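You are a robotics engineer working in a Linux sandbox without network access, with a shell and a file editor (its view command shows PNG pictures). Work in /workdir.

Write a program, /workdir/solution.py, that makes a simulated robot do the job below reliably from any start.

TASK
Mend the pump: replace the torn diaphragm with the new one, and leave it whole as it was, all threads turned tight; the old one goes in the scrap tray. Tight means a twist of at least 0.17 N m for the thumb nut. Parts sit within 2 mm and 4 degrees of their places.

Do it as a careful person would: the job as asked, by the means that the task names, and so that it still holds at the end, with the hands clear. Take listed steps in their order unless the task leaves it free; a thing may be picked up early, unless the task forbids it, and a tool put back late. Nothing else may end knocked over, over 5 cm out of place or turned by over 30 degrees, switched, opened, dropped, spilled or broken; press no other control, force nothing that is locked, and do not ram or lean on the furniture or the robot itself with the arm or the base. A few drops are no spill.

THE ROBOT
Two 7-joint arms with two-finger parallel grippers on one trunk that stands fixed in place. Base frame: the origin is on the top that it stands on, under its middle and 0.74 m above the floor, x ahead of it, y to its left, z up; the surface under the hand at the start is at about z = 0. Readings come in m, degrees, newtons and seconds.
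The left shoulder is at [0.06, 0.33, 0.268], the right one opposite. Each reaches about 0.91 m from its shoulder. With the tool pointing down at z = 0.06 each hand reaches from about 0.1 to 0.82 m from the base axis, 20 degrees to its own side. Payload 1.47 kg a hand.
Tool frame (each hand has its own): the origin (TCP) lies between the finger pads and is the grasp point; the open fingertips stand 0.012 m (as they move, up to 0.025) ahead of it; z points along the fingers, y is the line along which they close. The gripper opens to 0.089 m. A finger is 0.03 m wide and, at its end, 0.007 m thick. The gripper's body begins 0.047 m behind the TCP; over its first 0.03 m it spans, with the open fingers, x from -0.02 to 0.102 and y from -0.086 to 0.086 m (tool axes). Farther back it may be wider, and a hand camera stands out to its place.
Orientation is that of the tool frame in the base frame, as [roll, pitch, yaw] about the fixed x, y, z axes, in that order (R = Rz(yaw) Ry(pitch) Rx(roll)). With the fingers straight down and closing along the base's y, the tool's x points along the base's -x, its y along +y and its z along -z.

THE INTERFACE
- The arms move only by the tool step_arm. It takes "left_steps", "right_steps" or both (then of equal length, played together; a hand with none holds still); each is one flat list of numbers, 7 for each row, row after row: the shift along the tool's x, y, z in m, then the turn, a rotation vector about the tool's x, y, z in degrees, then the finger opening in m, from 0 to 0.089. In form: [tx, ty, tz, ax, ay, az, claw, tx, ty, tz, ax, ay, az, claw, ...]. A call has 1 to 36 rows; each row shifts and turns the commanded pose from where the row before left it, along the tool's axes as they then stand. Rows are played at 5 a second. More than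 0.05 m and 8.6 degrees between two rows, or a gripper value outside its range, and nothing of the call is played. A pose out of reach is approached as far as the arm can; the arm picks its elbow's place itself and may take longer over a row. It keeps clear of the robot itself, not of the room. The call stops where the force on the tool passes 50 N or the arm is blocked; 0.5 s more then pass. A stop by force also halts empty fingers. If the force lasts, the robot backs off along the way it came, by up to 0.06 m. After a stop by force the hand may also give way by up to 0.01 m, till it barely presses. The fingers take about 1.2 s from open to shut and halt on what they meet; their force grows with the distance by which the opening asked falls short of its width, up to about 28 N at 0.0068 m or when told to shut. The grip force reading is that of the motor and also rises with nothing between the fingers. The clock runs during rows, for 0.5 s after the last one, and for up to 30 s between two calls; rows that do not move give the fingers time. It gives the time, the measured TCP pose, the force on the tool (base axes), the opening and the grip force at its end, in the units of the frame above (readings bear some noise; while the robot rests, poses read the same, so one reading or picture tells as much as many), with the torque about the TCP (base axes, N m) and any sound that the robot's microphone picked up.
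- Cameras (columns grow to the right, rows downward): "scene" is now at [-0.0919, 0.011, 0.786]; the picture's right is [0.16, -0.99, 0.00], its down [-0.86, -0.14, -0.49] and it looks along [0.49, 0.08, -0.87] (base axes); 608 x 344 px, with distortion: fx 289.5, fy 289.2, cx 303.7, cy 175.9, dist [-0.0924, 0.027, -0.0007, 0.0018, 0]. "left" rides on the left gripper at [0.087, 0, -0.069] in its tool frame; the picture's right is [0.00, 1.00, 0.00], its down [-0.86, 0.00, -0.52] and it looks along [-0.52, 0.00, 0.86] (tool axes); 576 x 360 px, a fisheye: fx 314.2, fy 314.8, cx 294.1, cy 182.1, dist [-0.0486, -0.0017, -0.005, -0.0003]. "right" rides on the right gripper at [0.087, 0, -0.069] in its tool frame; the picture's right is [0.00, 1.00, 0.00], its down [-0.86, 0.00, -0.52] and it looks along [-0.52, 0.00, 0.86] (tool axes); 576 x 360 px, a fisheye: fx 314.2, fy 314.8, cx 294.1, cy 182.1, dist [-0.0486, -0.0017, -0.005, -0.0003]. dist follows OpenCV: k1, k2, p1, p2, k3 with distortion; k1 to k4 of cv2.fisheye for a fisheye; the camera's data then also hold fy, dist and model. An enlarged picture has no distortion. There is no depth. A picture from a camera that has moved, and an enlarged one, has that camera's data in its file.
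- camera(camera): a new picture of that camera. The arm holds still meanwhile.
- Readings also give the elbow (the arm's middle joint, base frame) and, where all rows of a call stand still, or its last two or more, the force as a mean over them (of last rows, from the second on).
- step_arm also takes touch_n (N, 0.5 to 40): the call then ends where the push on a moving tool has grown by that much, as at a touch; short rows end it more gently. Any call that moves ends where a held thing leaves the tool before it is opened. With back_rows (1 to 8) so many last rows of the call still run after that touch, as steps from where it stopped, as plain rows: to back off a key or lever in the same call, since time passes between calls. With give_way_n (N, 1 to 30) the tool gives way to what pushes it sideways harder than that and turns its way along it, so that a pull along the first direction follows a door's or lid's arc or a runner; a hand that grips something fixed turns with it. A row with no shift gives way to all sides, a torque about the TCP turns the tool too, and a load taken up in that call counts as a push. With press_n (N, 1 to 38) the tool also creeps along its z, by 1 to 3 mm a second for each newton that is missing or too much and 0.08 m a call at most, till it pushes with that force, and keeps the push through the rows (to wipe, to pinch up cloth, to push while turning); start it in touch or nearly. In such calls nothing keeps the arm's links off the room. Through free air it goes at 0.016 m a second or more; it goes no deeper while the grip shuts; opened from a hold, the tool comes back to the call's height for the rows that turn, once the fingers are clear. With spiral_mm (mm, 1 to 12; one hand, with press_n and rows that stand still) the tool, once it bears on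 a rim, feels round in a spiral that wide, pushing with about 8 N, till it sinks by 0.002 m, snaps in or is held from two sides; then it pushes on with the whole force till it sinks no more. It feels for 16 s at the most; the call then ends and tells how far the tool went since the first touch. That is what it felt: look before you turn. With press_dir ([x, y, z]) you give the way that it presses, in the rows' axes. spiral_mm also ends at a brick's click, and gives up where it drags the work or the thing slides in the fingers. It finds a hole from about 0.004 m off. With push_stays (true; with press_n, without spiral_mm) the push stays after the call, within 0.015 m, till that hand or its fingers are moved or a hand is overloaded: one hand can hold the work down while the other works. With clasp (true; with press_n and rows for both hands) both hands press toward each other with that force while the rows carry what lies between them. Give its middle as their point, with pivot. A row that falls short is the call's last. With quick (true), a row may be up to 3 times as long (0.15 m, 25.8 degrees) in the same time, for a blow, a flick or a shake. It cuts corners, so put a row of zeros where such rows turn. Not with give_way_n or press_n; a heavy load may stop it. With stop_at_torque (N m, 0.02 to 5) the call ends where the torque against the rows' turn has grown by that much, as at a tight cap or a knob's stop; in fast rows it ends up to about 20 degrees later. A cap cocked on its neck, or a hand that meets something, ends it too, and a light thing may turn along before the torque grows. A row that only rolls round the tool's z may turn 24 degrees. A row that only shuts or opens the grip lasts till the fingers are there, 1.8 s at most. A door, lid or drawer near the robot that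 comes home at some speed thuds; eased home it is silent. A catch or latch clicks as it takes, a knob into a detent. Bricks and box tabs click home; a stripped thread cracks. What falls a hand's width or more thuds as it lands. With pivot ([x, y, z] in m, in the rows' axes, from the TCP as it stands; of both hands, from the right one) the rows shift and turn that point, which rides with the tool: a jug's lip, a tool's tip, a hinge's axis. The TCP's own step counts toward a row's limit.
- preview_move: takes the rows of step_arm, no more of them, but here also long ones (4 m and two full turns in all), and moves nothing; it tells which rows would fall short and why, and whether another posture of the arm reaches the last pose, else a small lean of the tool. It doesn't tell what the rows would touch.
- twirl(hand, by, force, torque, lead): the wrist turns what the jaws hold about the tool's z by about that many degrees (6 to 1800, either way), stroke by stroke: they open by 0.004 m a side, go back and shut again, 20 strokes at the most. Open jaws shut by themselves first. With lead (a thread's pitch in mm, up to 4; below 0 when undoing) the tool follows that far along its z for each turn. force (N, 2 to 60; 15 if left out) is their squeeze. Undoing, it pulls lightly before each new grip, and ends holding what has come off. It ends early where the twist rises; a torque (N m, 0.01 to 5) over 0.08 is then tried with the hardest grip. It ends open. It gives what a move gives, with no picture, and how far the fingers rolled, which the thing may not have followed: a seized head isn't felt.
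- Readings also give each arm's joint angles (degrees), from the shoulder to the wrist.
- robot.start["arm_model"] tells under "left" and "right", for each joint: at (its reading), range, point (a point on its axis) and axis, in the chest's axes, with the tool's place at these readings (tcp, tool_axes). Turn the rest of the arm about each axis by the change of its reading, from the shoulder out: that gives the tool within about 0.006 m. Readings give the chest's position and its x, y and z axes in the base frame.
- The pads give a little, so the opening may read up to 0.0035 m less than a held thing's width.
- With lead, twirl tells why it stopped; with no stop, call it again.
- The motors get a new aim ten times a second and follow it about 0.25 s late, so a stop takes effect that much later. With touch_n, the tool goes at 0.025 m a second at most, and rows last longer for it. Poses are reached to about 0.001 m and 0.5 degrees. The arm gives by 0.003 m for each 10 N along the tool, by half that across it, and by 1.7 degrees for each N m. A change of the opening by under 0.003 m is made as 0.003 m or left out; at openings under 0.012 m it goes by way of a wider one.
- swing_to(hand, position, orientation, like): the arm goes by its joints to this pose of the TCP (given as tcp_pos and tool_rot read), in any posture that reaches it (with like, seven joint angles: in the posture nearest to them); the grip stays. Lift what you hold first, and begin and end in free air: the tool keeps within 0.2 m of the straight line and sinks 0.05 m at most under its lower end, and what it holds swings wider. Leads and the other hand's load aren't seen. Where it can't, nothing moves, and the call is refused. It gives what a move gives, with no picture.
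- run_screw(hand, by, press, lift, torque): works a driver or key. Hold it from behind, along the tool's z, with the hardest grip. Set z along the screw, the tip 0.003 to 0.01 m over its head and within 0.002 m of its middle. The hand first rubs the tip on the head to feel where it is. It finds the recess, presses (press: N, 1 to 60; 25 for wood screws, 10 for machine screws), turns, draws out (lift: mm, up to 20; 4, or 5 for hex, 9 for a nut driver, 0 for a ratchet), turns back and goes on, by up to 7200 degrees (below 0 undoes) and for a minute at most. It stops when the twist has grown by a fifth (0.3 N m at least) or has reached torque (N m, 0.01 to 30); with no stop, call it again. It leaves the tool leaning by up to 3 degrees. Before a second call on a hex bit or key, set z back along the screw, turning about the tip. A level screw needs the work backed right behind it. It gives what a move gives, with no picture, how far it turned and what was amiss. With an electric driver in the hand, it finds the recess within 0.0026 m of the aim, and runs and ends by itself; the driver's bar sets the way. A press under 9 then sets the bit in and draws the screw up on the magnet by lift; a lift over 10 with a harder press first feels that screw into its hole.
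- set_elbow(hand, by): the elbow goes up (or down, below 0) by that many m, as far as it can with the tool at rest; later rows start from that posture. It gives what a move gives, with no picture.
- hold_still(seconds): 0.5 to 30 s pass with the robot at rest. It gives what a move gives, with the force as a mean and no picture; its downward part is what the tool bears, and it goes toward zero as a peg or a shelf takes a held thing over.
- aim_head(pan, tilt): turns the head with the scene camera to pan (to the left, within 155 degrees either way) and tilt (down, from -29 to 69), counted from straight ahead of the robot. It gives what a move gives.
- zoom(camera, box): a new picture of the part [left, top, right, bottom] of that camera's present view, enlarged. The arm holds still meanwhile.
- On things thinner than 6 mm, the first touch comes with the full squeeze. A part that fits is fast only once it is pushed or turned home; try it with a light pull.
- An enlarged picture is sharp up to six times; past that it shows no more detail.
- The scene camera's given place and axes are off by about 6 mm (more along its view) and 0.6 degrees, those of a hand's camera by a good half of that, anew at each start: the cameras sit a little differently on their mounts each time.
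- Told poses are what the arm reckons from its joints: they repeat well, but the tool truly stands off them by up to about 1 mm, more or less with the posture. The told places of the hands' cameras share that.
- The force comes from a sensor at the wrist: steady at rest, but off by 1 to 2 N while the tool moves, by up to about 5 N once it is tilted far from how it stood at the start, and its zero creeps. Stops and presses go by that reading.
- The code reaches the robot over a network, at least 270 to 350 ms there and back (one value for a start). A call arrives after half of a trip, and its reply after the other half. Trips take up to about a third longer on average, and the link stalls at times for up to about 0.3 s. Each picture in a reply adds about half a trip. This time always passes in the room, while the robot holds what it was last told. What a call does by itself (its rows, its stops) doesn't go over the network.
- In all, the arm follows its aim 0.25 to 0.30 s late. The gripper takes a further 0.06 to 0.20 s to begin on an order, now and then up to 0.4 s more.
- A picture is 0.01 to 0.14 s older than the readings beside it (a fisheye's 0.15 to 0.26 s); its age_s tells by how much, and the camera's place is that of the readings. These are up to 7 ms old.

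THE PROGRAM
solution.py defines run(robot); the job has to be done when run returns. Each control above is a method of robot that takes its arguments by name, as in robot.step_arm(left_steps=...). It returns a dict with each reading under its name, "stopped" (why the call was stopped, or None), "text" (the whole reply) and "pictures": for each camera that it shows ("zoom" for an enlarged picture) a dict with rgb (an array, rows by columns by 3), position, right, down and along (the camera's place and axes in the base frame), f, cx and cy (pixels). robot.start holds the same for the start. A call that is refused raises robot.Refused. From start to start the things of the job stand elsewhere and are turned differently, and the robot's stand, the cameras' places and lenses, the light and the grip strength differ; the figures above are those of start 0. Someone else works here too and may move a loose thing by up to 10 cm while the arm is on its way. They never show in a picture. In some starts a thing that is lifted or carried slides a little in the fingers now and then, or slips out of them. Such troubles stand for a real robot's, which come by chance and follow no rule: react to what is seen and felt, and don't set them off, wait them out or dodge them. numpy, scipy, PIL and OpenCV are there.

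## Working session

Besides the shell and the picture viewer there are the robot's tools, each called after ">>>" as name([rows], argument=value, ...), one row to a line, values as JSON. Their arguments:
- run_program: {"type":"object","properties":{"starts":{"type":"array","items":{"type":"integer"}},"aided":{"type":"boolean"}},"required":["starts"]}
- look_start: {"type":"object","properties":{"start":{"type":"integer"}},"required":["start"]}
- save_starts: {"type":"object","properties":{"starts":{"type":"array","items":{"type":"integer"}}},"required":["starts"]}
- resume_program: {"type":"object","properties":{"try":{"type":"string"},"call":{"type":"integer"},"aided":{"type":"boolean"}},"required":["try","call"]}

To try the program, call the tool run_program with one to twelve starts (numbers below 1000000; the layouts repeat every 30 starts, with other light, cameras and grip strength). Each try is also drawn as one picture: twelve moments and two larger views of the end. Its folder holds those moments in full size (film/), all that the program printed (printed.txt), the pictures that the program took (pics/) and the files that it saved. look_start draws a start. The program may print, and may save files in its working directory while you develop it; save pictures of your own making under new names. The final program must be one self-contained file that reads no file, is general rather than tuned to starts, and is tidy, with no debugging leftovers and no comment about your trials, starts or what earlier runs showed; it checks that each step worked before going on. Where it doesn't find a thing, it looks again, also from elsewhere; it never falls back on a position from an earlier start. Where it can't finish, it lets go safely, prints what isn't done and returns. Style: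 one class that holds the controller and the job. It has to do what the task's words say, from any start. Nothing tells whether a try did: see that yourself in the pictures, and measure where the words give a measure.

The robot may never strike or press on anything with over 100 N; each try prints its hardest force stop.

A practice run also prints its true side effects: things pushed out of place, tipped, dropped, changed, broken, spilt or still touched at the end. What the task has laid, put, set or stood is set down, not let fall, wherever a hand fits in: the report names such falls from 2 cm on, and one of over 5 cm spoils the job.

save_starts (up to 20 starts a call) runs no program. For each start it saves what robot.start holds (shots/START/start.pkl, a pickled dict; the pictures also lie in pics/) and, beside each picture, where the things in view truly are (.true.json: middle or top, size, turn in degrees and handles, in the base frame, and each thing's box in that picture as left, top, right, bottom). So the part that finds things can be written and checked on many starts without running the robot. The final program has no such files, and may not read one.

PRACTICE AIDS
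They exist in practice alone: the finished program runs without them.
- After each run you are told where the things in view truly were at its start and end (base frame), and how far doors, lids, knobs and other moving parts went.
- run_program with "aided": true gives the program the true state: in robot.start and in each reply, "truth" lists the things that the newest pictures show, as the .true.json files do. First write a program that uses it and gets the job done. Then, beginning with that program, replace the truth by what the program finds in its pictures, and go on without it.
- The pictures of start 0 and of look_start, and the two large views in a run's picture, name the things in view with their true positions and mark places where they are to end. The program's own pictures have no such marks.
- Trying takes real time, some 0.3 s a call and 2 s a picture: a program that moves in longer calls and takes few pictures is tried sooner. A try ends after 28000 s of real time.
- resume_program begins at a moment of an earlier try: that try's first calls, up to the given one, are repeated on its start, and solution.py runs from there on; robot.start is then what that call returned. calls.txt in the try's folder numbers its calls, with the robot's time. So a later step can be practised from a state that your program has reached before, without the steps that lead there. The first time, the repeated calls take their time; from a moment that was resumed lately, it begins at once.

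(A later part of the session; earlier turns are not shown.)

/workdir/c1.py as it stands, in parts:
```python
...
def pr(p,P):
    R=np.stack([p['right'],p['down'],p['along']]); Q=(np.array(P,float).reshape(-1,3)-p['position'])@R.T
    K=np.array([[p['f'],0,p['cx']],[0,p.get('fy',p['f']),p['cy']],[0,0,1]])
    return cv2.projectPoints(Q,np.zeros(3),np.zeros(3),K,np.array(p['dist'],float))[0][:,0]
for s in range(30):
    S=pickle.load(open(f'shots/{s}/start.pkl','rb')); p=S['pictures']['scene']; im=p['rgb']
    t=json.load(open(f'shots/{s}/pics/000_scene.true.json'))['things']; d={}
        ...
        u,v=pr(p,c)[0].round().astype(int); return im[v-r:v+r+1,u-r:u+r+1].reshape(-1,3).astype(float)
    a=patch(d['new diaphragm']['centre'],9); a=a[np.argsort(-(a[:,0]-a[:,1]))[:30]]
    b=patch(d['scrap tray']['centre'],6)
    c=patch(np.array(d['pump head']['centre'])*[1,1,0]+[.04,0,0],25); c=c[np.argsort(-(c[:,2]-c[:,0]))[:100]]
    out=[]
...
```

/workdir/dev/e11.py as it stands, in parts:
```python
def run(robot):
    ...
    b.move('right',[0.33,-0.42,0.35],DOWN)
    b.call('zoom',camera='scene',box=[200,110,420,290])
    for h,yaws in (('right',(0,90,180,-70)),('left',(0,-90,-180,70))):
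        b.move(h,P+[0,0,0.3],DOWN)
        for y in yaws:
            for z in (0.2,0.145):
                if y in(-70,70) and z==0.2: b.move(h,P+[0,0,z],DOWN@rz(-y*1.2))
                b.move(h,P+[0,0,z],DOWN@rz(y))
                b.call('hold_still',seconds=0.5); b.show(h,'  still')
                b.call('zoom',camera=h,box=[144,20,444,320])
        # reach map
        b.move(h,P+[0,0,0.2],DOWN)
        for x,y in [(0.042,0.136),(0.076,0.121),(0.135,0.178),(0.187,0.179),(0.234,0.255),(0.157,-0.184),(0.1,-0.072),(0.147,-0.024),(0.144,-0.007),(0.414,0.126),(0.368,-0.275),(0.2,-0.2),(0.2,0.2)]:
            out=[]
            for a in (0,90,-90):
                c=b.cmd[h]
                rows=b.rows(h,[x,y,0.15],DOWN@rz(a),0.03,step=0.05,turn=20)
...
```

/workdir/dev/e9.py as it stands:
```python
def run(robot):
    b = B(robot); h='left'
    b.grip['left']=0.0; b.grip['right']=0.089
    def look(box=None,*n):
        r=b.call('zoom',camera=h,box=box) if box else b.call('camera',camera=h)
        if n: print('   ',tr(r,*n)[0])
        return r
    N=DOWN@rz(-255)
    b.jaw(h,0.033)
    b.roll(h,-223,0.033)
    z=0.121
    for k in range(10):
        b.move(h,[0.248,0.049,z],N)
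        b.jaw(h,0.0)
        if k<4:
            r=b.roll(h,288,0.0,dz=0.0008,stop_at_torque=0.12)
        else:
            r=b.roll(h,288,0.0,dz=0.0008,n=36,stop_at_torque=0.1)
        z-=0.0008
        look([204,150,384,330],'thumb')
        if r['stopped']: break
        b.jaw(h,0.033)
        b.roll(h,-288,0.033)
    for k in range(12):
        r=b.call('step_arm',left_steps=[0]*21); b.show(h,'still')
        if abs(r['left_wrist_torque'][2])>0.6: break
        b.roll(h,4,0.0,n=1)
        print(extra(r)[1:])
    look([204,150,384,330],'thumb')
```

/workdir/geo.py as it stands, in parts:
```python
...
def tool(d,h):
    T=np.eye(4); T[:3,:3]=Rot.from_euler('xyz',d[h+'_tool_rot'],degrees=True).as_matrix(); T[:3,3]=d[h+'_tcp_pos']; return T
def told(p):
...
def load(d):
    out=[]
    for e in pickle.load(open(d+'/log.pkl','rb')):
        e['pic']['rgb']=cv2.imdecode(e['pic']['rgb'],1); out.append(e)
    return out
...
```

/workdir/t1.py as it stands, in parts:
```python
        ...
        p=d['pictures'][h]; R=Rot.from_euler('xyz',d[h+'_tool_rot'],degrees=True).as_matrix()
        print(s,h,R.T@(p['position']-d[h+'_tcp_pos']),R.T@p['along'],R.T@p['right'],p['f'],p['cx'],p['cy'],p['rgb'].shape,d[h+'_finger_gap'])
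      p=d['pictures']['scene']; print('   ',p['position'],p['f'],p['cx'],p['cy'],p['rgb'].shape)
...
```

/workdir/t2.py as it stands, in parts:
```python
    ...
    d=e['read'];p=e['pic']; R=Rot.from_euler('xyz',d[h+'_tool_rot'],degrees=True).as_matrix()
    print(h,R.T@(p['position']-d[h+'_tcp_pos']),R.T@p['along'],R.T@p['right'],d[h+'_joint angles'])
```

View /workdir/pics/a.png

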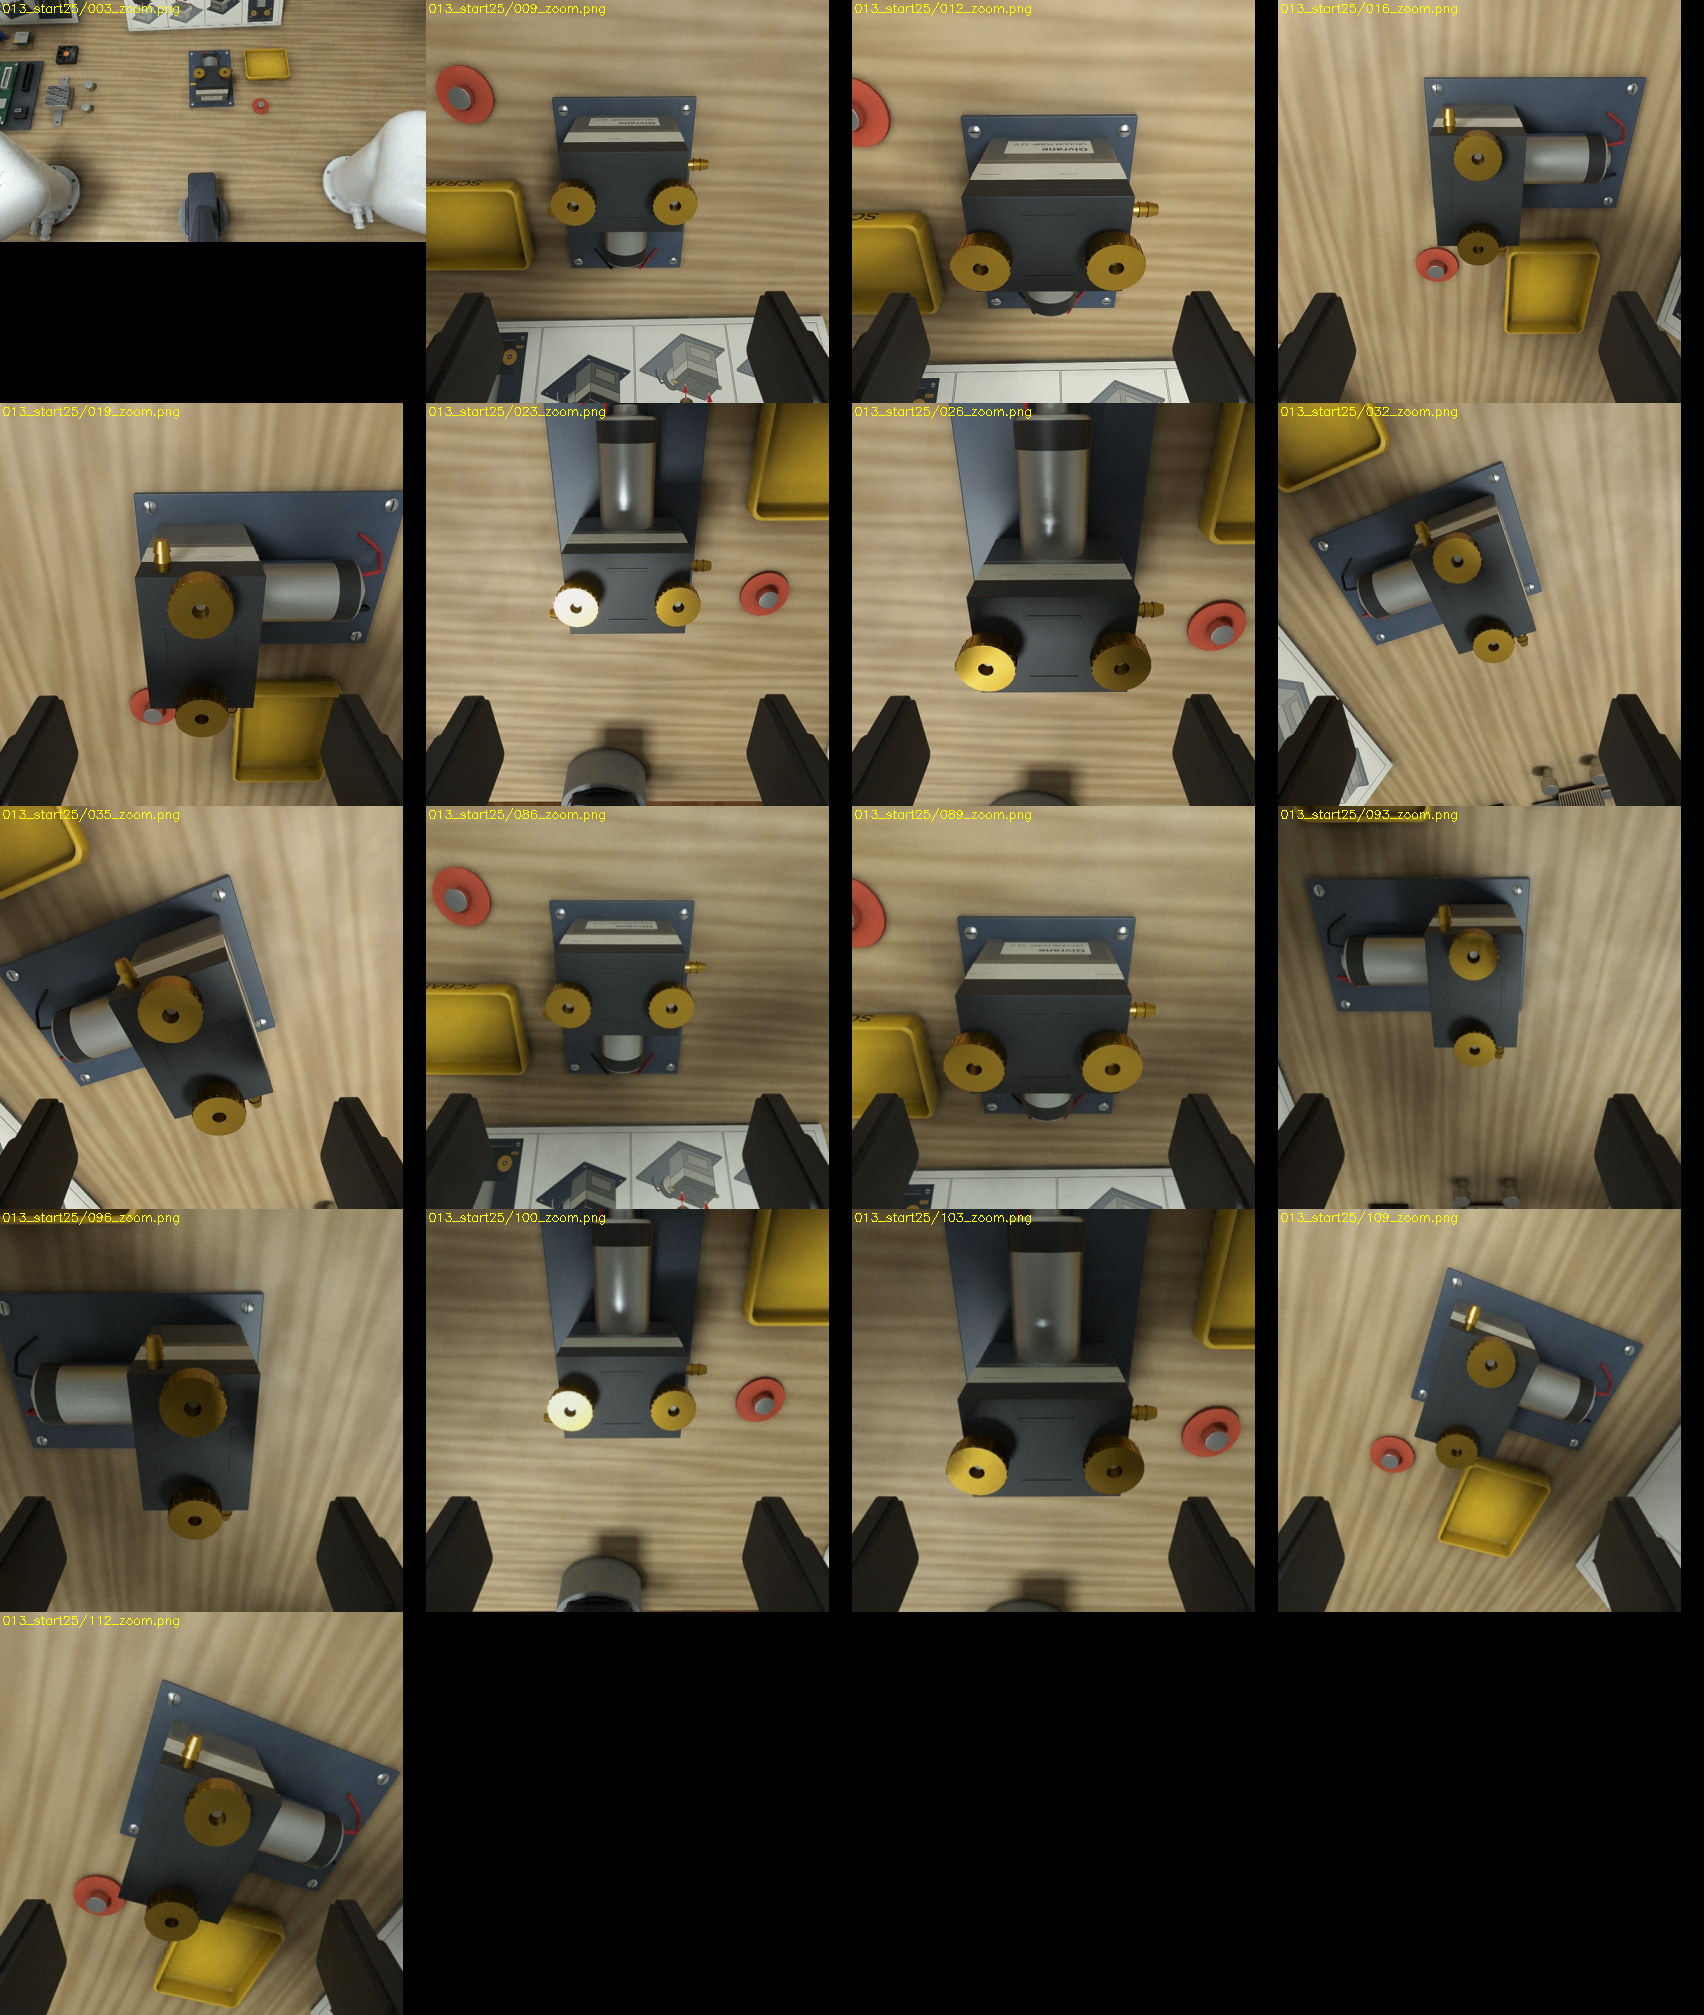

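```bash
cd /workdir; df -h . | tail -1; grep -n "roll\|jaw" runs/00[5-9]*/printed.txt runs/01[0-2]*/printed.txt | cut -c1-200 | head -60; cat runs/013_start25/printed.txt | grep -v still | cut -c1-190 | head -12
```

```text
/dev/vda        252G  1.6G   80G   2% /
runs/005_start0/printed.txt:2:['fingers rolled: -360.0', 'strokes: 4']
runs/005_start0/printed.txt:5:['fingers rolled: -360.0', 'strokes: 4']
runs/005_start0/printed.txt:8:['fingers rolled: -140.0', 'strokes: 2', 'stopped: it has come off its thread and is still held']
runs/006_start0/printed.txt:6:jaw 0.04 | t 327.9 left [0.3305, 0.1597, 0.0252] [-179.9, 0.1, -180.0] F [0.3, -0.1, -0.2] T [0.02, 0.03, -0.01] gap 0.0396 0.1 q [40.3, -1.4, -8.3, 159.9, -0.4, 21.4, -1
runs/006_start0/printed.txt:13:jaw 0 | t 338.5 left [0.2475, -0.0089, 0.1171] [-179.8, 0.2, 150.1] F [-1.1, -2.0, -0.3] T [-0.02, 0.03, 0.05] gap 0.024 28.0 q [52.9, -5.9, 8.1, 143.6, 1.3, 42.0, -149.
runs/006_start0/printed.txt:14:roll -288 | t 341.7 left [0.2482, -0.0086, 0.1179] [179.8, 0.0, 77.9] F [-0.1, -1.1, -0.3] T [0.0, -0.01, 0.02] gap 0.0232 27.9 q [32.7, -6.6, 28.4, 143.4, 4.5, 42.4, 13
runs/006_start0/printed.txt:17:jaw 0.033 | t 344.6 left [0.2482, -0.0086, 0.118] [179.9, 0.0, 78.0] F [0.1, 0.0, -0.1] T [0.0, 0.01, 0.0] gap 0.0332 0.0 q [32.7, -6.6, 28.4, 143.4, 4.5, 42.4, 135.5] N
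runs/006_start0/printed.txt:18:roll 288 | t 347.8 left [0.2478, -0.0085, 0.1178] [180.0, 0.0, 149.9] F [0.0, 0.2, -0.1] T [-0.03, -0.01, 0.0] gap 0.0332 0.0 q [48.8, -5.9, 12.2, 143.4, 1.9, 42.5, -150
runs/006_start0/printed.txt:20:jaw 0 | t 350.6 left [0.2479, -0.0092, 0.1177] [-180.0, 0.0, 150.2] F [0.5, 1.3, 0.2] T [0.01, 0.01, 0.0] gap 0.0248 28.0 q [48.7, -5.8, 12.3, 143.2, 1.8, 42.5, -150.2] 
runs/006_start0/printed.txt:21:roll -288 | t 353.8 left [0.2479, -0.0091, 0.1185] [-180.0, 0.0, 78.2] F [-0.3, 0.2, -0.1] T [0.01, -0.01, 0.02] gap 0.0248 28.3 q [28.7, -6.8, 32.4, 143.1, 5.3, 42.8, 1
runs/006_start0/printed.txt:24:jaw 0.033 | t 356.5 left [0.2479, -0.0091, 0.1185] [-180.0, 0.0, 78.1] F [0.0, -0.1, -0.2] T [0.02, 0.0, -0.01] gap 0.0328 0.1 q [28.7, -6.8, 32.3, 143.1, 5.3, 42.8, 135
runs/006_start0/printed.txt:25:roll 288 | t 359.7 left [0.248, -0.0089, 0.1183] [-180.0, 0.2, 149.8] F [-0.3, 0.3, -0.5] T [-0.04, -0.05, -0.01] gap 0.0328 0.1 q [46.3, -6.1, 14.7, 143.4, 2.1, 42.3, -
runs/006_start0/printed.txt:27:jaw 0 | t 362.2 left [0.2478, -0.0091, 0.1184] [-179.9, 0.2, 150.5] F [-0.3, -0.7, -0.2] T [-0.05, 0.04, -0.03] gap 0.0244 27.9 q [46.3, -6.1, 14.7, 143.4, 2.3, 42.3, -1
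runs/006_start0/printed.txt:28:roll -288 | t 365.5 left [0.2481, -0.009, 0.1192] [-179.9, 0.1, 78.4] F [-0.2, -0.2, -0.1] T [0.01, 0.0, -0.03] gap 0.024 28.1 q [26.2, -7.1, 34.8, 143.1, 6.2, 42.9, 134
runs/006_start0/printed.txt:31:jaw 0.033 | t 368.3 left [0.2481, -0.009, 0.1191] [-179.9, 0.1, 78.3] F [0.0, 0.1, -0.5] T [-0.01, -0.01, 0.0] gap 0.0332 0.0 q [26.2, -7.1, 34.8, 143.1, 6.2, 42.9, 134.
runs/006_start0/printed.txt:32:roll 288 | t 371.5 left [0.2482, -0.0091, 0.1192] [-179.8, 0.1, 150.3] F [0.1, 0.2, -0.4] T [-0.02, 0.02, -0.01] gap 0.0332 0.2 q [44.9, -6.2, 16.0, 143.3, 2.7, 42.5, -1
runs/006_start0/printed.txt:34:jaw 0 | t 373.9 left [0.248, -0.0092, 0.1191] [179.8, -0.2, 150.0] F [-0.2, -0.5, -0.4] T [-0.03, 0.02, 0.01] gap 0.0244 27.5 q [44.9, -5.9, 16.1, 142.8, 2.3, 43.1, -150
runs/006_start0/printed.txt:35:roll -288 | t 377.2 left [0.2481, -0.009, 0.1196] [-179.9, 0.0, 77.8] F [-0.1, -0.2, -0.1] T [0.01, 0.02, 0.01] gap 0.0244 27.3 q [24.8, -7.3, 36.2, 143.0, 6.4, 43.1, 13
runs/006_start0/printed.txt:38:jaw 0.033 | t 379.8 left [0.2481, -0.0091, 0.1196] [-179.9, 0.0, 77.9] F [-0.1, -0.1, -0.5] T [0.02, -0.02, 0.0] gap 0.0332 0.0 q [24.8, -7.3, 36.2, 142.9, 6.4, 43.2, 13
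runs/006_start0/printed.txt:39:roll 288 | t 383.0 left [0.2482, -0.0087, 0.1196] [179.9, 0.1, 149.9] F [0.1, -0.1, -0.4] T [0.02, 0.02, 0.0] gap 0.0332 0.1 q [44.2, -6.3, 16.9, 143.2, 2.5, 42.8, -151.
runs/006_start0/printed.txt:41:jaw 0 | t 385.7 left [0.2482, -0.009, 0.1199] [-179.7, -0.2, 150.1] F [0.0, -0.5, -0.1] T [0.01, 0.02, -0.01] gap 0.0248 27.5 q [44.1, -6.2, 16.7, 143.0, 3.1, 43.1, -151
runs/006_start0/printed.txt:42:roll -288 | t 389.0 left [0.2481, -0.0091, 0.1208] [-179.8, -0.3, 78.1] F [0.5, 0.2, -0.6] T [-0.03, 0.01, -0.03] gap 0.0248 28.0 q [23.7, -7.3, 37.3, 142.6, 6.4, 43.7, 
runs/006_start0/printed.txt:45:jaw 0.033 | t 391.9 left [0.248, -0.0092, 0.1208] [-179.8, -0.3, 78.1] F [0.1, 0.0, -0.4] T [0.0, 0.01, -0.01] gap 0.0328 0.2 q [23.7, -7.3, 37.3, 142.6, 6.4, 43.7, 134.
runs/006_start0/printed.txt:46:roll 288 | t 395.1 left [0.2481, -0.0092, 0.1209] [179.9, -0.4, 150.0] F [0.3, -0.3, -0.5] T [0.03, 0.02, 0.0] gap 0.0328 0.0 q [43.3, -6.1, 17.6, 142.6, 2.8, 43.6, -151
runs/006_start0/printed.txt:48:jaw 0 | t 397.8 left [0.2475, -0.0087, 0.1209] [-179.9, 0.0, 150.1] F [0.9, 1.3, 0.0] T [0.08, -0.03, 0.0] gap 0.0232 28.4 q [43.3, -6.5, 17.7, 143.2, 3.0, 43.0, -151.2]
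runs/006_start0/printed.txt:49:roll -288 | t 401.0 left [0.2481, -0.0087, 0.1216] [-180.0, -0.1, 78.3] F [3.2, -0.2, -1.2] T [0.02, 0.01, -0.02] gap 0.0232 28.1 q [21.5, -8.0, 39.5, 142.9, 7.2, 43.6, 
runs/006_start0/printed.txt:52:jaw 0.033 | t 403.9 left [0.2481, -0.0087, 0.1216] [-180.0, -0.1, 78.2] F [0.0, -0.2, -0.6] T [0.03, 0.0, 0.0] gap 0.0332 0.0 q [21.6, -8.0, 39.4, 142.9, 7.2, 43.6, 133.
runs/006_start0/printed.txt:53:roll 288 | t 407.1 left [0.2477, -0.009, 0.1213] [179.9, 0.4, 150.1] F [-0.1, -0.3, -0.6] T [0.03, -0.01, 0.0] gap 0.0332 0.0 q [43.3, -6.6, 17.8, 143.3, 2.6, 42.8, -150
runs/006_start0/printed.txt:55:jaw 0 | t 409.8 left [0.248, -0.009, 0.1213] [-179.8, 0.0, 149.8] F [0.5, 0.7, -0.4] T [0.06, -0.01, 0.0] gap 0.0248 28.2 q [43.3, -6.5, 17.7, 143.0, 3.1, 43.1, -151.6] 
runs/006_start0/printed.txt:56:roll -288 | t 413.9 left [0.2479, -0.0089, 0.122] [-180.0, 0.0, 77.8] F [1.0, -1.6, -4.0] T [-0.03, -0.01, 0.03] gap 0.0248 27.9 q [21.6, -8.1, 39.4, 142.9, 7.4, 43.6, 1
runs/006_start0/printed.txt:59:jaw 0.033 | t 417.6 left [0.2479, -0.009, 0.1206] [-180.0, 0.0, 77.8] F [0.0, -0.1, -0.6] T [0.02, 0.01, 0.0] gap 0.0328 0.0 q [21.5, -7.8, 39.5, 142.9, 7.3, 43.4, 133.2
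runs/006_start0/printed.txt:60:roll 288 | t 420.9 left [0.2478, -0.009, 0.1215] [-179.8, 0.1, 149.6] F [-0.2, -0.2, -0.4] T [0.03, -0.03, -0.01] gap 0.0328 0.1 q [43.0, -6.7, 17.9, 143.2, 3.2, 43.1, -
runs/006_start0/printed.txt:62:jaw 0 | t 423.6 left [0.2482, -0.0093, 0.1221] [179.9, -0.3, 150.3] F [-1.3, -2.1, -0.5] T [0.02, -0.03, -0.03] gap 0.0244 28.2 q [42.9, -6.3, 18.1, 142.6, 2.9, 43.8, -1
runs/006_start0/printed.txt:63:roll -288 | t 426.8 left [0.2482, -0.0089, 0.1226] [-179.9, 0.0, 78.2] F [-0.2, 0.1, -0.7] T [-0.01, -0.02, 0.0] gap 0.0244 28.1 q [21.3, -8.1, 39.6, 142.7, 7.5, 43.9, 1
runs/007_start0/printed.txt:6:jaw 0.04 | t 444.4 left [0.3299, 0.1103, 0.0287] [180.0, -0.1, 179.7] F [0.1, 0.2, -0.5] T [-0.02, 0.01, 0.0] gap 0.0404 0.0 q7 -141.7 
runs/007_start0/printed.txt:12:jaw 0 | t 454.8 left [0.2485, 0.0204, 0.0943] [-180.0, -0.3, -90.2] F [0.1, -0.2, -0.2] T [0.06, 0.0, 0.0] gap 0.054 28.6 q7 -35.3 
runs/007_start0/printed.txt:21:jaw 0.075 | t 470.1 left [0.2501, 0.2194, 0.0242] [-179.9, -0.2, -90.3] F [-0.2, 0.0, -0.4] T [0.01, -0.04, 0.0] gap 0.0748 0.1 q7 -60.4 
runs/007_start0/printed.txt:26:jaw 0 | t 480.5 left [0.2483, 0.02, 0.0751] [179.9, 0.0, -90.3] F [0.1, -0.1, -0.2] T [0.01, 0.02, 0.0] gap 0.054 28.1 q7 -33.7 
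runs/007_start0/printed.txt:34:jaw 0.075 | t 500.6 left [0.1507, 0.1799, 0.0313] [-179.8, 0.0, -90.2] F [0.3, 0.1, -0.2] T [-0.02, 0.05, 0.0] gap 0.0748 0.0 q7 14.0 
runs/008_start0/printed.txt:3:jaw 0 | t 512.1 left [0.248, 0.0198, 0.077] [-179.6, 0.1, -90.3] F [0.4, 0.1, -0.1] T [-0.01, 0.06, 0.0] gap 0.016 28.0 q7 21.7 
runs/008_start0/printed.txt:10:jaw 0.03 | t 525.2 left [0.2407, -0.1031, 0.035] [-179.7, 0.0, -90.3] F [0.4, 0.0, -0.3] T [0.0, 0.06, 0.0] gap 0.0296 0.1 q7 25.5 
runs/008_start0/printed.txt:18:jaw 0 | t 537.7 left [0.2288, 0.1349, 0.0317] [-179.9, -0.3, -179.9] F [0.2, 0.2, -0.2] T [-0.02, 0.04, 0.0] gap 0.016 28.3 q7 -76.8 
runs/008_start0/printed.txt:25:jaw 0.03 | t 551.0 left [0.2481, 0.0203, 0.0773] [179.9, 0.0, -89.9] F [0.3, 0.0, -0.3] T [0.0, 0.05, 0.0] gap 0.0296 0.2 q7 19.5 
runs/008_start0/printed.txt:31:jaw 0 | t 559.5 left [0.1511, 0.18, 0.0334] [179.8, -0.2, -90.0] F [0.4, -0.1, 0.2] T [0.04, 0.1, 0.0] gap 0.054 27.6 q7 13.5 
runs/009_start0/printed.txt:1:jaw 0.075 | t 575.4 left [0.2479, 0.0194, 0.0834] [179.8, -0.2, -90.0] F [0.4, 0.1, -0.1] T [-0.02, 0.06, 0.0] gap 0.0748 0.1 q7 21.2 
runs/009_start0/printed.txt:5:jaw 0 | t 583.9 left [0.2502, 0.2187, 0.0244] [179.9, 0.2, -89.9] F [0.8, 0.1, 0.0] T [-0.03, 0.1, 0.01] gap 0.054 27.4 q7 -7.7 
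runs/009_start0/printed.txt:11:jaw 0.075 | t 596.5 left [0.2486, 0.0202, 0.0942] [179.9, 0.2, -89.9] F [0.1, 0.1, -0.2] T [-0.02, 0.01, 0.0] gap 0.0748 0.2 q7 18.8 
runs/009_start0/printed.txt:15:jaw 0 | t 604.1 left [0.3307, 0.1608, 0.0285] [-179.9, -0.2, -30.1] F [0.5, 0.2, -0.2] T [-0.03, 0.07, -0.01] gap 0.0 15.2 q7 55.5 
runs/009_start0/printed.txt:22:roll 264 | t 620.1 left [0.2472, 0.0504, 0.1223] [-179.6, 0.0, 170.6] F [-0.3, -1.1, 3.2] T [-0.05, 0.07, -0.01] gap 0.0 15.5 q7 -83.9 
runs/009_start0/printed.txt:25:jaw 0.033 | t 622.2 left [0.2473, 0.0505, 0.1213] [-179.8, 0.0, 170.7] F [0.7, 0.0, -0.1] T [-0.01, 0.1, 0.0] gap 0.0328 0.2 q7 -83.3 
runs/009_start0/printed.txt:26:roll -264 | t 625.2 left [0.2478, 0.0502, 0.1217] [179.9, 0.0, 75.0] F [0.5, 0.3, -0.3] T [-0.06, 0.09, 0.0] gap 0.0328 0.0 q7 152.5 
runs/009_start0/printed.txt:27:jaw 0 | t 627.0 left [0.2483, 0.0499, 0.1218] [179.8, 0.1, 75.1] F [1.8, -0.5, -0.3] T [-0.01, 0.01, 0.01] gap 0.0036 28.2 q7 152.6 
runs/009_start0/printed.txt:28:roll 264 | t 628.4 left [0.2471, 0.0502, 0.1224] [179.7, -0.2, 50.5] F [0.0, -0.2, 0.8] T [-0.03, 0.07, -0.01] gap 0.0 22.6 q7 129.5 stopped in row 2 (left hand): the he
runs/009_start0/printed.txt:32:roll 5 | t 631.5 left [0.2474, 0.0502, 0.1224] [179.7, -0.2, 45.2] F [0.3, 0.2, -0.2] T [-0.03, 0.05, 0.0] gap 0.0 22.8 q7 125.4 
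runs/009_start0/printed.txt:34:roll 5 | t 634.2 left [0.2475, 0.0503, 0.1224] [179.7, -0.2, 40.5] F [0.5, 0.0, 0.0] T [0.0, 0.08, 0.0] gap 0.0 22.1 q7 121.2 
runs/009_start0/printed.txt:36:roll 5 | t 636.8 left [0.2475, 0.0504, 0.1223] [179.7, -0.3, 35.4] F [0.6, 0.1, -0.2] T [-0.03, 0.09, -0.01] gap 0.0 22.9 q7 116.5 
runs/009_start0/printed.txt:38:roll 5 | t 639.4 left [0.2473, 0.0502, 0.1223] [179.7, -0.2, 30.3] F [0.4, 0.1, -0.1] T [-0.03, 0.05, 0.0] gap 0.0 22.3 q7 112.6 
runs/010_start0/printed.txt:10:jaw 0 | t 610.5 left [0.3769, 0.2401, 0.0291] [-180.0, -0.1, -30.2] F [0.3, 0.1, 0.0] T [-0.02, 0.06, 0.0] gap 0.024 27.3 q7 39.4 
runs/010_start0/printed.txt:17:roll 264 | t 625.0 left [0.2466, 0.0491, 0.1224] [-179.8, 0.0, 170.4] F [-3.1, -2.6, 2.9] T [-0.18, 0.04, 0.01] gap 0.0232 27.9 q7 -84.2 
runs/010_start0/printed.txt:20:jaw 0.033 | t 627.3 left [0.2466, 0.0492, 0.1223] [-179.8, 0.0, 170.1] F [0.4, 0.1, 0.0] T [-0.03, 0.06, -0.01] gap 0.0332 0.0 q7 -83.9 
move [0.33 0.42 0.35] | t 3.1 left [0.3305, 0.4211, 0.3503] [-179.8, 0.0, -179.9] F [-0.3, -0.1, 0.2] T [0.02, -0.05, 0.0] gap 0.0889 0.1 q7 -165.0 
move [ 0.33 -0.42  0.35] | t 5.0 right [0.3297, -0.4204, 0.3493] [179.8, 0.1, -179.9] F [0.5, -0.4, 0.5] T [0.05, 0.06, 0.0] gap 0.0889 0.1 q7 -149.4 
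move [ 0.298 -0.03   0.3  ] | t 9.1 right [0.2975, -0.0287, 0.2993] [180.0, 0.1, -179.9] F [0.4, -0.1, 0.6] T [0.01, 0.04, -0.01] gap 0.0889 0.0 q7 -117.8 
move [ 0.298 -0.03   0.2  ] | t 10.8 right [0.2979, -0.0294, 0.1993] [180.0, 0.1, -179.9] F [-0.1, -0.1, 0.3] T [-0.01, -0.02, 0.0] gap 0.0889 0.0 q7 -118.5 
move [ 0.298 -0.03   0.145] | t 13.8 right [0.2972, -0.0292, 0.1439] [180.0, 0.0, -179.9] F [0.1, 0.2, 0.2] T [-0.03, 0.01, 0.01] gap 0.0889 0.0 q7 -120.8 
move [ 0.298 -0.03   0.2  ] | t 18.9 right [0.2973, -0.0294, 0.1995] [179.8, -0.2, 90.1] F [0.5, 0.1, 0.0] T [-0.03, 0.08, 0.01] gap 0.0889 0.1 q7 -32.3 
move [ 0.298 -0.03   0.145] | t 21.9 right [0.2972, -0.0297, 0.1444] [-180.0, 0.1, 89.9] F [0.5, 0.0, 0.6] T [0.0, 0.07, 0.01] gap 0.0889 0.0 q7 -33.6 
move [ 0.298 -0.03   0.2  ] | t 27.0 right [0.2976, -0.0294, 0.2005] [-179.7, 0.0, -0.2] F [0.7, 0.1, 0.5] T [-0.01, 0.1, 0.01] gap 0.0889 0.0 q7 55.0 
move [ 0.298 -0.03   0.145] | t 30.0 right [0.2976, -0.0292, 0.1447] [-179.9, 0.2, -0.1] F [0.6, -0.1, 0.9] T [0.01, 0.09, 0.01] gap 0.0889 0.1 q7 53.9 
move [ 0.298 -0.03   0.2  ] | t 35.1 right [0.2976, -0.0293, 0.2002] [180.0, -0.1, 96.2] F [0.4, -0.3, 0.5] T [0.03, 0.05, 0.01] gap 0.0889 0.0 q7 -38.5 
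move [ 0.298 -0.03   0.2  ] | t 39.9 right [0.2977, -0.0288, 0.1998] [180.0, 0.0, -110.0] F [0.5, -0.5, 0.6] T [0.06, 0.06, 0.0] gap 0.0889 0.0 q7 -175.3 
move [ 0.298 -0.03   0.145] | t 43.1 right [0.297, -0.029, 0.1447] [180.0, -0.1, -110.1] F [0.0, 0.6, 0.8] T [-0.09, 0.0, 0.01] gap 0.0889 0.0 q7 -168.4 
```

```bash
cd /workdir; cat > main.py <<'E'
"""Mend the pump: take it apart, swap the diaphragm, build it up again and tighten the nuts.

Things are described as a few solids each. The same description is used to find a thing in a
picture (by colour first, then by its edges) and to keep the gripper clear of it.
Poses are 4 x 4 matrices in the base frame, in metres; angles are in degrees.
"""
from itertools import product
from types import SimpleNamespace as Record

import cv2
import numpy as np
from numpy.linalg import inv, norm
from scipy.spatial.transform import Rotation

MM = 0.001
SIDE = {"left": 1, "right": -1}
SHOULDER = np.array([0.06, 0.33])
REST = np.array([0.33, 0.42, 0.35])     # the left hand's place out of the way
TRAVEL_Z = 0.15                         # the TCP clears the pump here, with any part in hand
HOVER_TIPS = 0.04                       # the fingertips clear every loose part here
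STUD_TOP = 0.098
THREAD_PITCH = 1 * MM
THREAD_TURNS = 6
STROKE = 300                            # wrist roll between two grips of a nut
TWIST_NEEDED = 0.17
TWIST_AIMED = 0.25
CELL = 3 * MM                           # the bench is mapped in cells of this size
BENCH = np.stack(np.meshgrid(np.arange(-0.1, 0.7, CELL), np.arange(-0.6, 0.6, CELL)), axis=-1)
TRIES = 5


def frame(shift=(0, 0, 0), turn=(0, 0, 0)):
    pose = np.eye(4)
    pose[:3, :3] = Rotation.from_rotvec(turn, degrees=True).as_matrix()
    pose[:3, 3] = shift
    return pose


def upright(position, yaw=0):
    return frame(position, (0, 0, yaw))


def pointing_down(position, heading):
    """The tool pose with the fingers straight down and the camera's side toward the heading."""
    return upright(position, heading) @ frame(turn=(180, 0, 0))


def raised(pose, height):
    return frame((0, 0, height)) @ pose


def apply(pose, points):
    return points @ np.swapaxes(pose[..., :3, :3], -1, -2) + pose[..., None, :3, 3]


def yaw_of(pose):
    return np.degrees(np.arctan2(pose[1, 0], pose[0, 0]))


def turn_of(pose):
    return Rotation.from_matrix(pose[:3, :3]).as_rotvec(degrees=True)


def wrap(angle, period=360):
    return (angle + period / 2) % period - period / 2


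def ramp(value, low, high):
    return np.clip((value - low) / (high - low), 0, 1)


def span(half, step):
    return np.arange(-(half // step), half // step + 1) * step


def block(x, y, z, colour=None, corner=0, wall=np.inf, edges=True):
    """An upright solid from its extents in mm, with rounded corners and hollow if asked."""
    low, high = np.sort(np.array([x, y, z], float) * MM, axis=1).T
    return Record(middle=(low + high) / 2, half=(high - low) / 2, corner=corner * MM,
                  wall=wall * MM, colour=colour, edges=edges)


def disc(radius, z, colour=None, y=0, **more):
    return block((-radius, radius), (y - radius, y + radius), z, colour, radius, **more)


def rim(solid, inset=0):
    """Points along a solid's outline in plan, and the outline's direction at each."""
    straight, radius = solid.half[:2] - solid.corner, max(solid.corner - inset, 0)
    points, tangents = [], []
    for quarter, signs in enumerate([(1, 1), (-1, 1), (-1, -1), (1, -1)]):
        count = int(np.ceil(radius / MM))
        angles = (quarter + (np.arange(count) + 0.5) / max(count, 1)) * np.pi / 2
        for normal in np.c_[np.cos(angles), np.sin(angles)]:
            points.append(straight * signs + radius * normal)
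            tangents.append((-normal[1], normal[0]))
        along = np.array([(-1, 0), (0, -1), (1, 0), (0, 1)][quarter])
        start = straight * signs + radius * np.array([along[1], -along[0]])
        for distance in np.arange(MM, 2 * straight[quarter % 2], 2 * MM):
            points.append(start + distance * along)
            tangents.append(along)
    return np.array(points) + solid.middle[:2], np.array(tangents, float)


def solid_at(solids, points, margin=0.0):
    """The index of the last solid that holds each point, or -1."""
    index = np.full(points.shape[:-1], -1)
    for number, solid in enumerate(solids):
        beyond = np.abs(points - solid.middle) - solid.half
        plan = beyond[..., :2] + solid.corner
        gap = norm(np.maximum(plan, 0), axis=-1) + np.minimum(plan.max(-1), 0) - solid.corner
        index[(gap < margin) & (gap > -solid.wall - margin) & (beyond[..., 2] < min(margin, 0))] = number
    return index


def top_of(thing, pose, plan, margin=0.0):
    """The height of a thing's upper surface over points in plan, and the solid that forms it."""
    heights = apply(pose, thing.edges)[:, 2]
    levels = np.arange(heights.max() - MM / 2, heights.min(), -MM)
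    columns = np.dstack([np.repeat(plan[:, None], len(levels), 1), np.tile(levels, (len(plan), 1))])
    index = solid_at(thing.solids, apply(inv(pose), columns), margin)
    first = (index >= 0).argmax(1)
    index = index[np.arange(len(plan)), first]
    return np.where(index >= 0, levels[first] + MM / 2, 0), index


def describe(name, solids, period, **more):
    """A thing with its edges; period is the turn after which it looks the same (0: round)."""
    edges, tangents = [], []
    for solid in (s for s in solids if s.edges):
        low, high = solid.middle[2] - solid.half[2], solid.middle[2] + solid.half[2]
        for inset, z in product([0, solid.wall] if solid.wall < np.inf else [0], (low, high)):
            points, along = rim(solid, inset)
            edges += [(*point, z) for point in points]
            tangents += [(*direction, 0) for direction in along]
        if not solid.corner:
            for signs, z in product(product((-1, 1), (-1, 1)), np.arange(low + MM, high, 2 * MM)):
                edges.append((*(solid.middle[:2] + solid.half[:2] * signs), z))
                tangents.append((0, 0, 1))
    edges = np.array(edges)
    return Record(name=name, solids=solids, period=period, edges=edges, tangents=np.array(tangents),
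                  radius=norm(edges[:, :2], axis=1).max(), height=edges[:, 2].max(), pose=None, **more)


class PumpMender:
    """The controller of both arms and the job that it does."""

    def __init__(self, robot):
        self.robot = robot
        self.state = robot.start
        self.hand = "left"
        self.opening = {hand: min(robot.start[hand + "_finger_gap"], 0.089) for hand in SIDE}
        self.mount = {hand: inv(self.tool(hand)) @ self.told_pose(robot.start["pictures"][hand])
                      for hand in SIDE}
        self.scene_shift = np.eye(4)
        self.bench_colour = {}
        self.pump_for = {}
        self.clutter = np.zeros(BENCH.shape[:2])
        self.held = None
        self.in_hand = None
        self.describe_things()

    # ------------------------------------------------------------------ the things of the job

    def describe_things(self):
        """Sizes in mm. The pump's x runs from its stack to its motor, its y along the studs."""
        wide, long, studs = (-27, 27), (-37, 37), (-29, 29)
        base = [block((-40, 125), (-55, 55), (0, 4), "slate"), block(wide, long, (4, 50), "pale"),
                block((27, 95), (-17, 17), (4, 45), edges=False)]
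        base += [disc(3, (50, STUD_TOP / MM), y=y) for y in studs]

        def plate(z):
            return [block(wide, long, (z, z + 20), "pale")] + [disc(3.5, (z, z + 20), y=y) for y in studs]

        def head(z):
            return ([block(wide, long, (z, z + 18), "dark")] + [disc(3.5, (z, z + 18), y=y) for y in studs]
                    + [block((-19 * s, -13 * s), (37 * s, 50 * s), (z + 6, z + 12), edges=False) for s in (-1, 1)])

        def nut(z, y=0):
            return [disc(7, (z, z + 5), "brass", y), disc(12.5, (z + 5, z + 15), "brass", y),
                    disc(3.25, (z, z + 15), y=y)]

        def diaphragm(name, colour):
            return describe(name, [disc(21, (0, 4), colour), disc(8, (4, 14))], 0,
                            seat=frame((0, 0, 0.046)), width=0.016, opening=0.032, grip_z=0.0315)

        valves = [disc(7, (20, 30), "blue", y) for y in (-11, 11)] + [disc(4.5, (29, 30), y=y) for y in (-11, 11)]
        self.whole_pump = describe("pump", base + plate(50) + head(70) + nut(88, -29) + nut(88, 29), 360)
        self.pump = describe("pump body", base, 360)
        self.tray = describe("scrap tray", [block((-53, 53), (-40.5, 40.5), (0, 4), "brass", 8, edges=False),
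                                            block((-55, 55), (-42.5, 42.5), (0, 22), "brass", 10, 4)], 180)
        self.old = diaphragm("torn diaphragm", "pale")
        self.new = diaphragm("new diaphragm", "red")
        self.plate = describe("valve plate", plate(0) + valves, 180,
                              seat=frame((0, 0, 0.05)), width=0.054, opening=0.074, grip_z=0.0255)
        self.head = describe("pump head", head(0), 180,
                             seat=frame((0, 0, 0.07)), width=0.054, opening=0.074, grip_z=0.0255)
        self.nuts = [describe(name + " thumb nut", nut(0), 0, seat=frame((0, y * MM, 0.088)),
                              width=0.025, opening=0.04, grip_z=0.029)
                     for name, y in zip(("first", "second"), studs)]
        self.things = [self.pump, self.tray, self.old, self.new, self.plate, self.head, *self.nuts]

    def seat_of(self, thing):
        return self.pump.pose @ thing.seat

    def on_seat(self, thing):
        """Whether the thing was last known to be at its place in the pump, or above it."""
        offset = thing.pose[:3, 3] - self.seat_of(thing)[:3, 3]
        return norm(offset[:2]) < 3 * MM and offset[2] > -3 * MM

    @staticmethod
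    def fingertip(gap):
        """How far the fingertips stand ahead of the TCP at an opening."""
        return np.interp(gap, (0.024, 0.04, 0.054, 0.07, 0.089), (0.0254, 0.0244, 0.0224, 0.0189, 0.0124))

    def gripper(self, gap):
        """The fingers, their links and last the gripper's body, as solids in the tool frame."""
        tip, inner = self.fingertip(gap) / MM, gap / MM / 2
        parts = [(13, 0, 8, 0), (16, 0, 15, 15), (18, 4, 30, 35), (20, 15, 50, 52)]
        solids = [block((-half, half), (side * (inner + near), side * (inner + far)), (tip - back - 25, tip - back))
                  for (half, near, far, back), side in product(parts, (-1, 1))]
        return solids + [block((-20, 102), (-86, 86), (-77, -47))]

    # ------------------------------------------------------------------ moving

    def call(self, control, **arguments):
        self.state = getattr(self.robot, control)(**arguments)
        return self.state["stopped"]

    def read(self, name):
        return np.array(self.state[f"{self.hand}_{name}"])

    def tool(self, hand=None):
        hand = hand or self.hand
        turn = Rotation.from_euler("xyz", self.state[hand + "_tool_rot"], degrees=True)
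        return frame(self.state[hand + "_tcp_pos"], turn.as_rotvec(degrees=True))

    def wind(self):
        """How far the wrist is from the middle of its range; it grows with the heading."""
        return SIDE[self.hand] * self.read("joint angles")[6]

    def flat(self, steps):
        rows = [(*step[:3, 3], *turn_of(step), self.opening[self.hand]) for step in steps]
        return {self.hand + "_steps": [float(value) for row in rows for value in row]}

    def play(self, steps, **options):
        """Plays steps given in the tool frame. Returns why they were stopped, or None."""
        for first in range(0, len(steps), 36):
            stopped = self.call("step_arm", **self.flat(steps[first:first + 36]), **options)
            if stopped:
                return stopped
        return None

    def steps_to(self, goal, pace, turn_pace=8.0):
        """A straight way to a pose that turns the way round in which the wrist has room."""
        start = self.tool()
        turn = wrap(yaw_of(goal) - yaw_of(start) + self.wind()) - self.wind()
        leans = [turn_of(pose @ inv(pointing_down((0, 0, 0), yaw_of(pose)))) for pose in (start, goal)]
        shift, tilt = goal[:3, 3] - start[:3, 3], leans[1] - leans[0]
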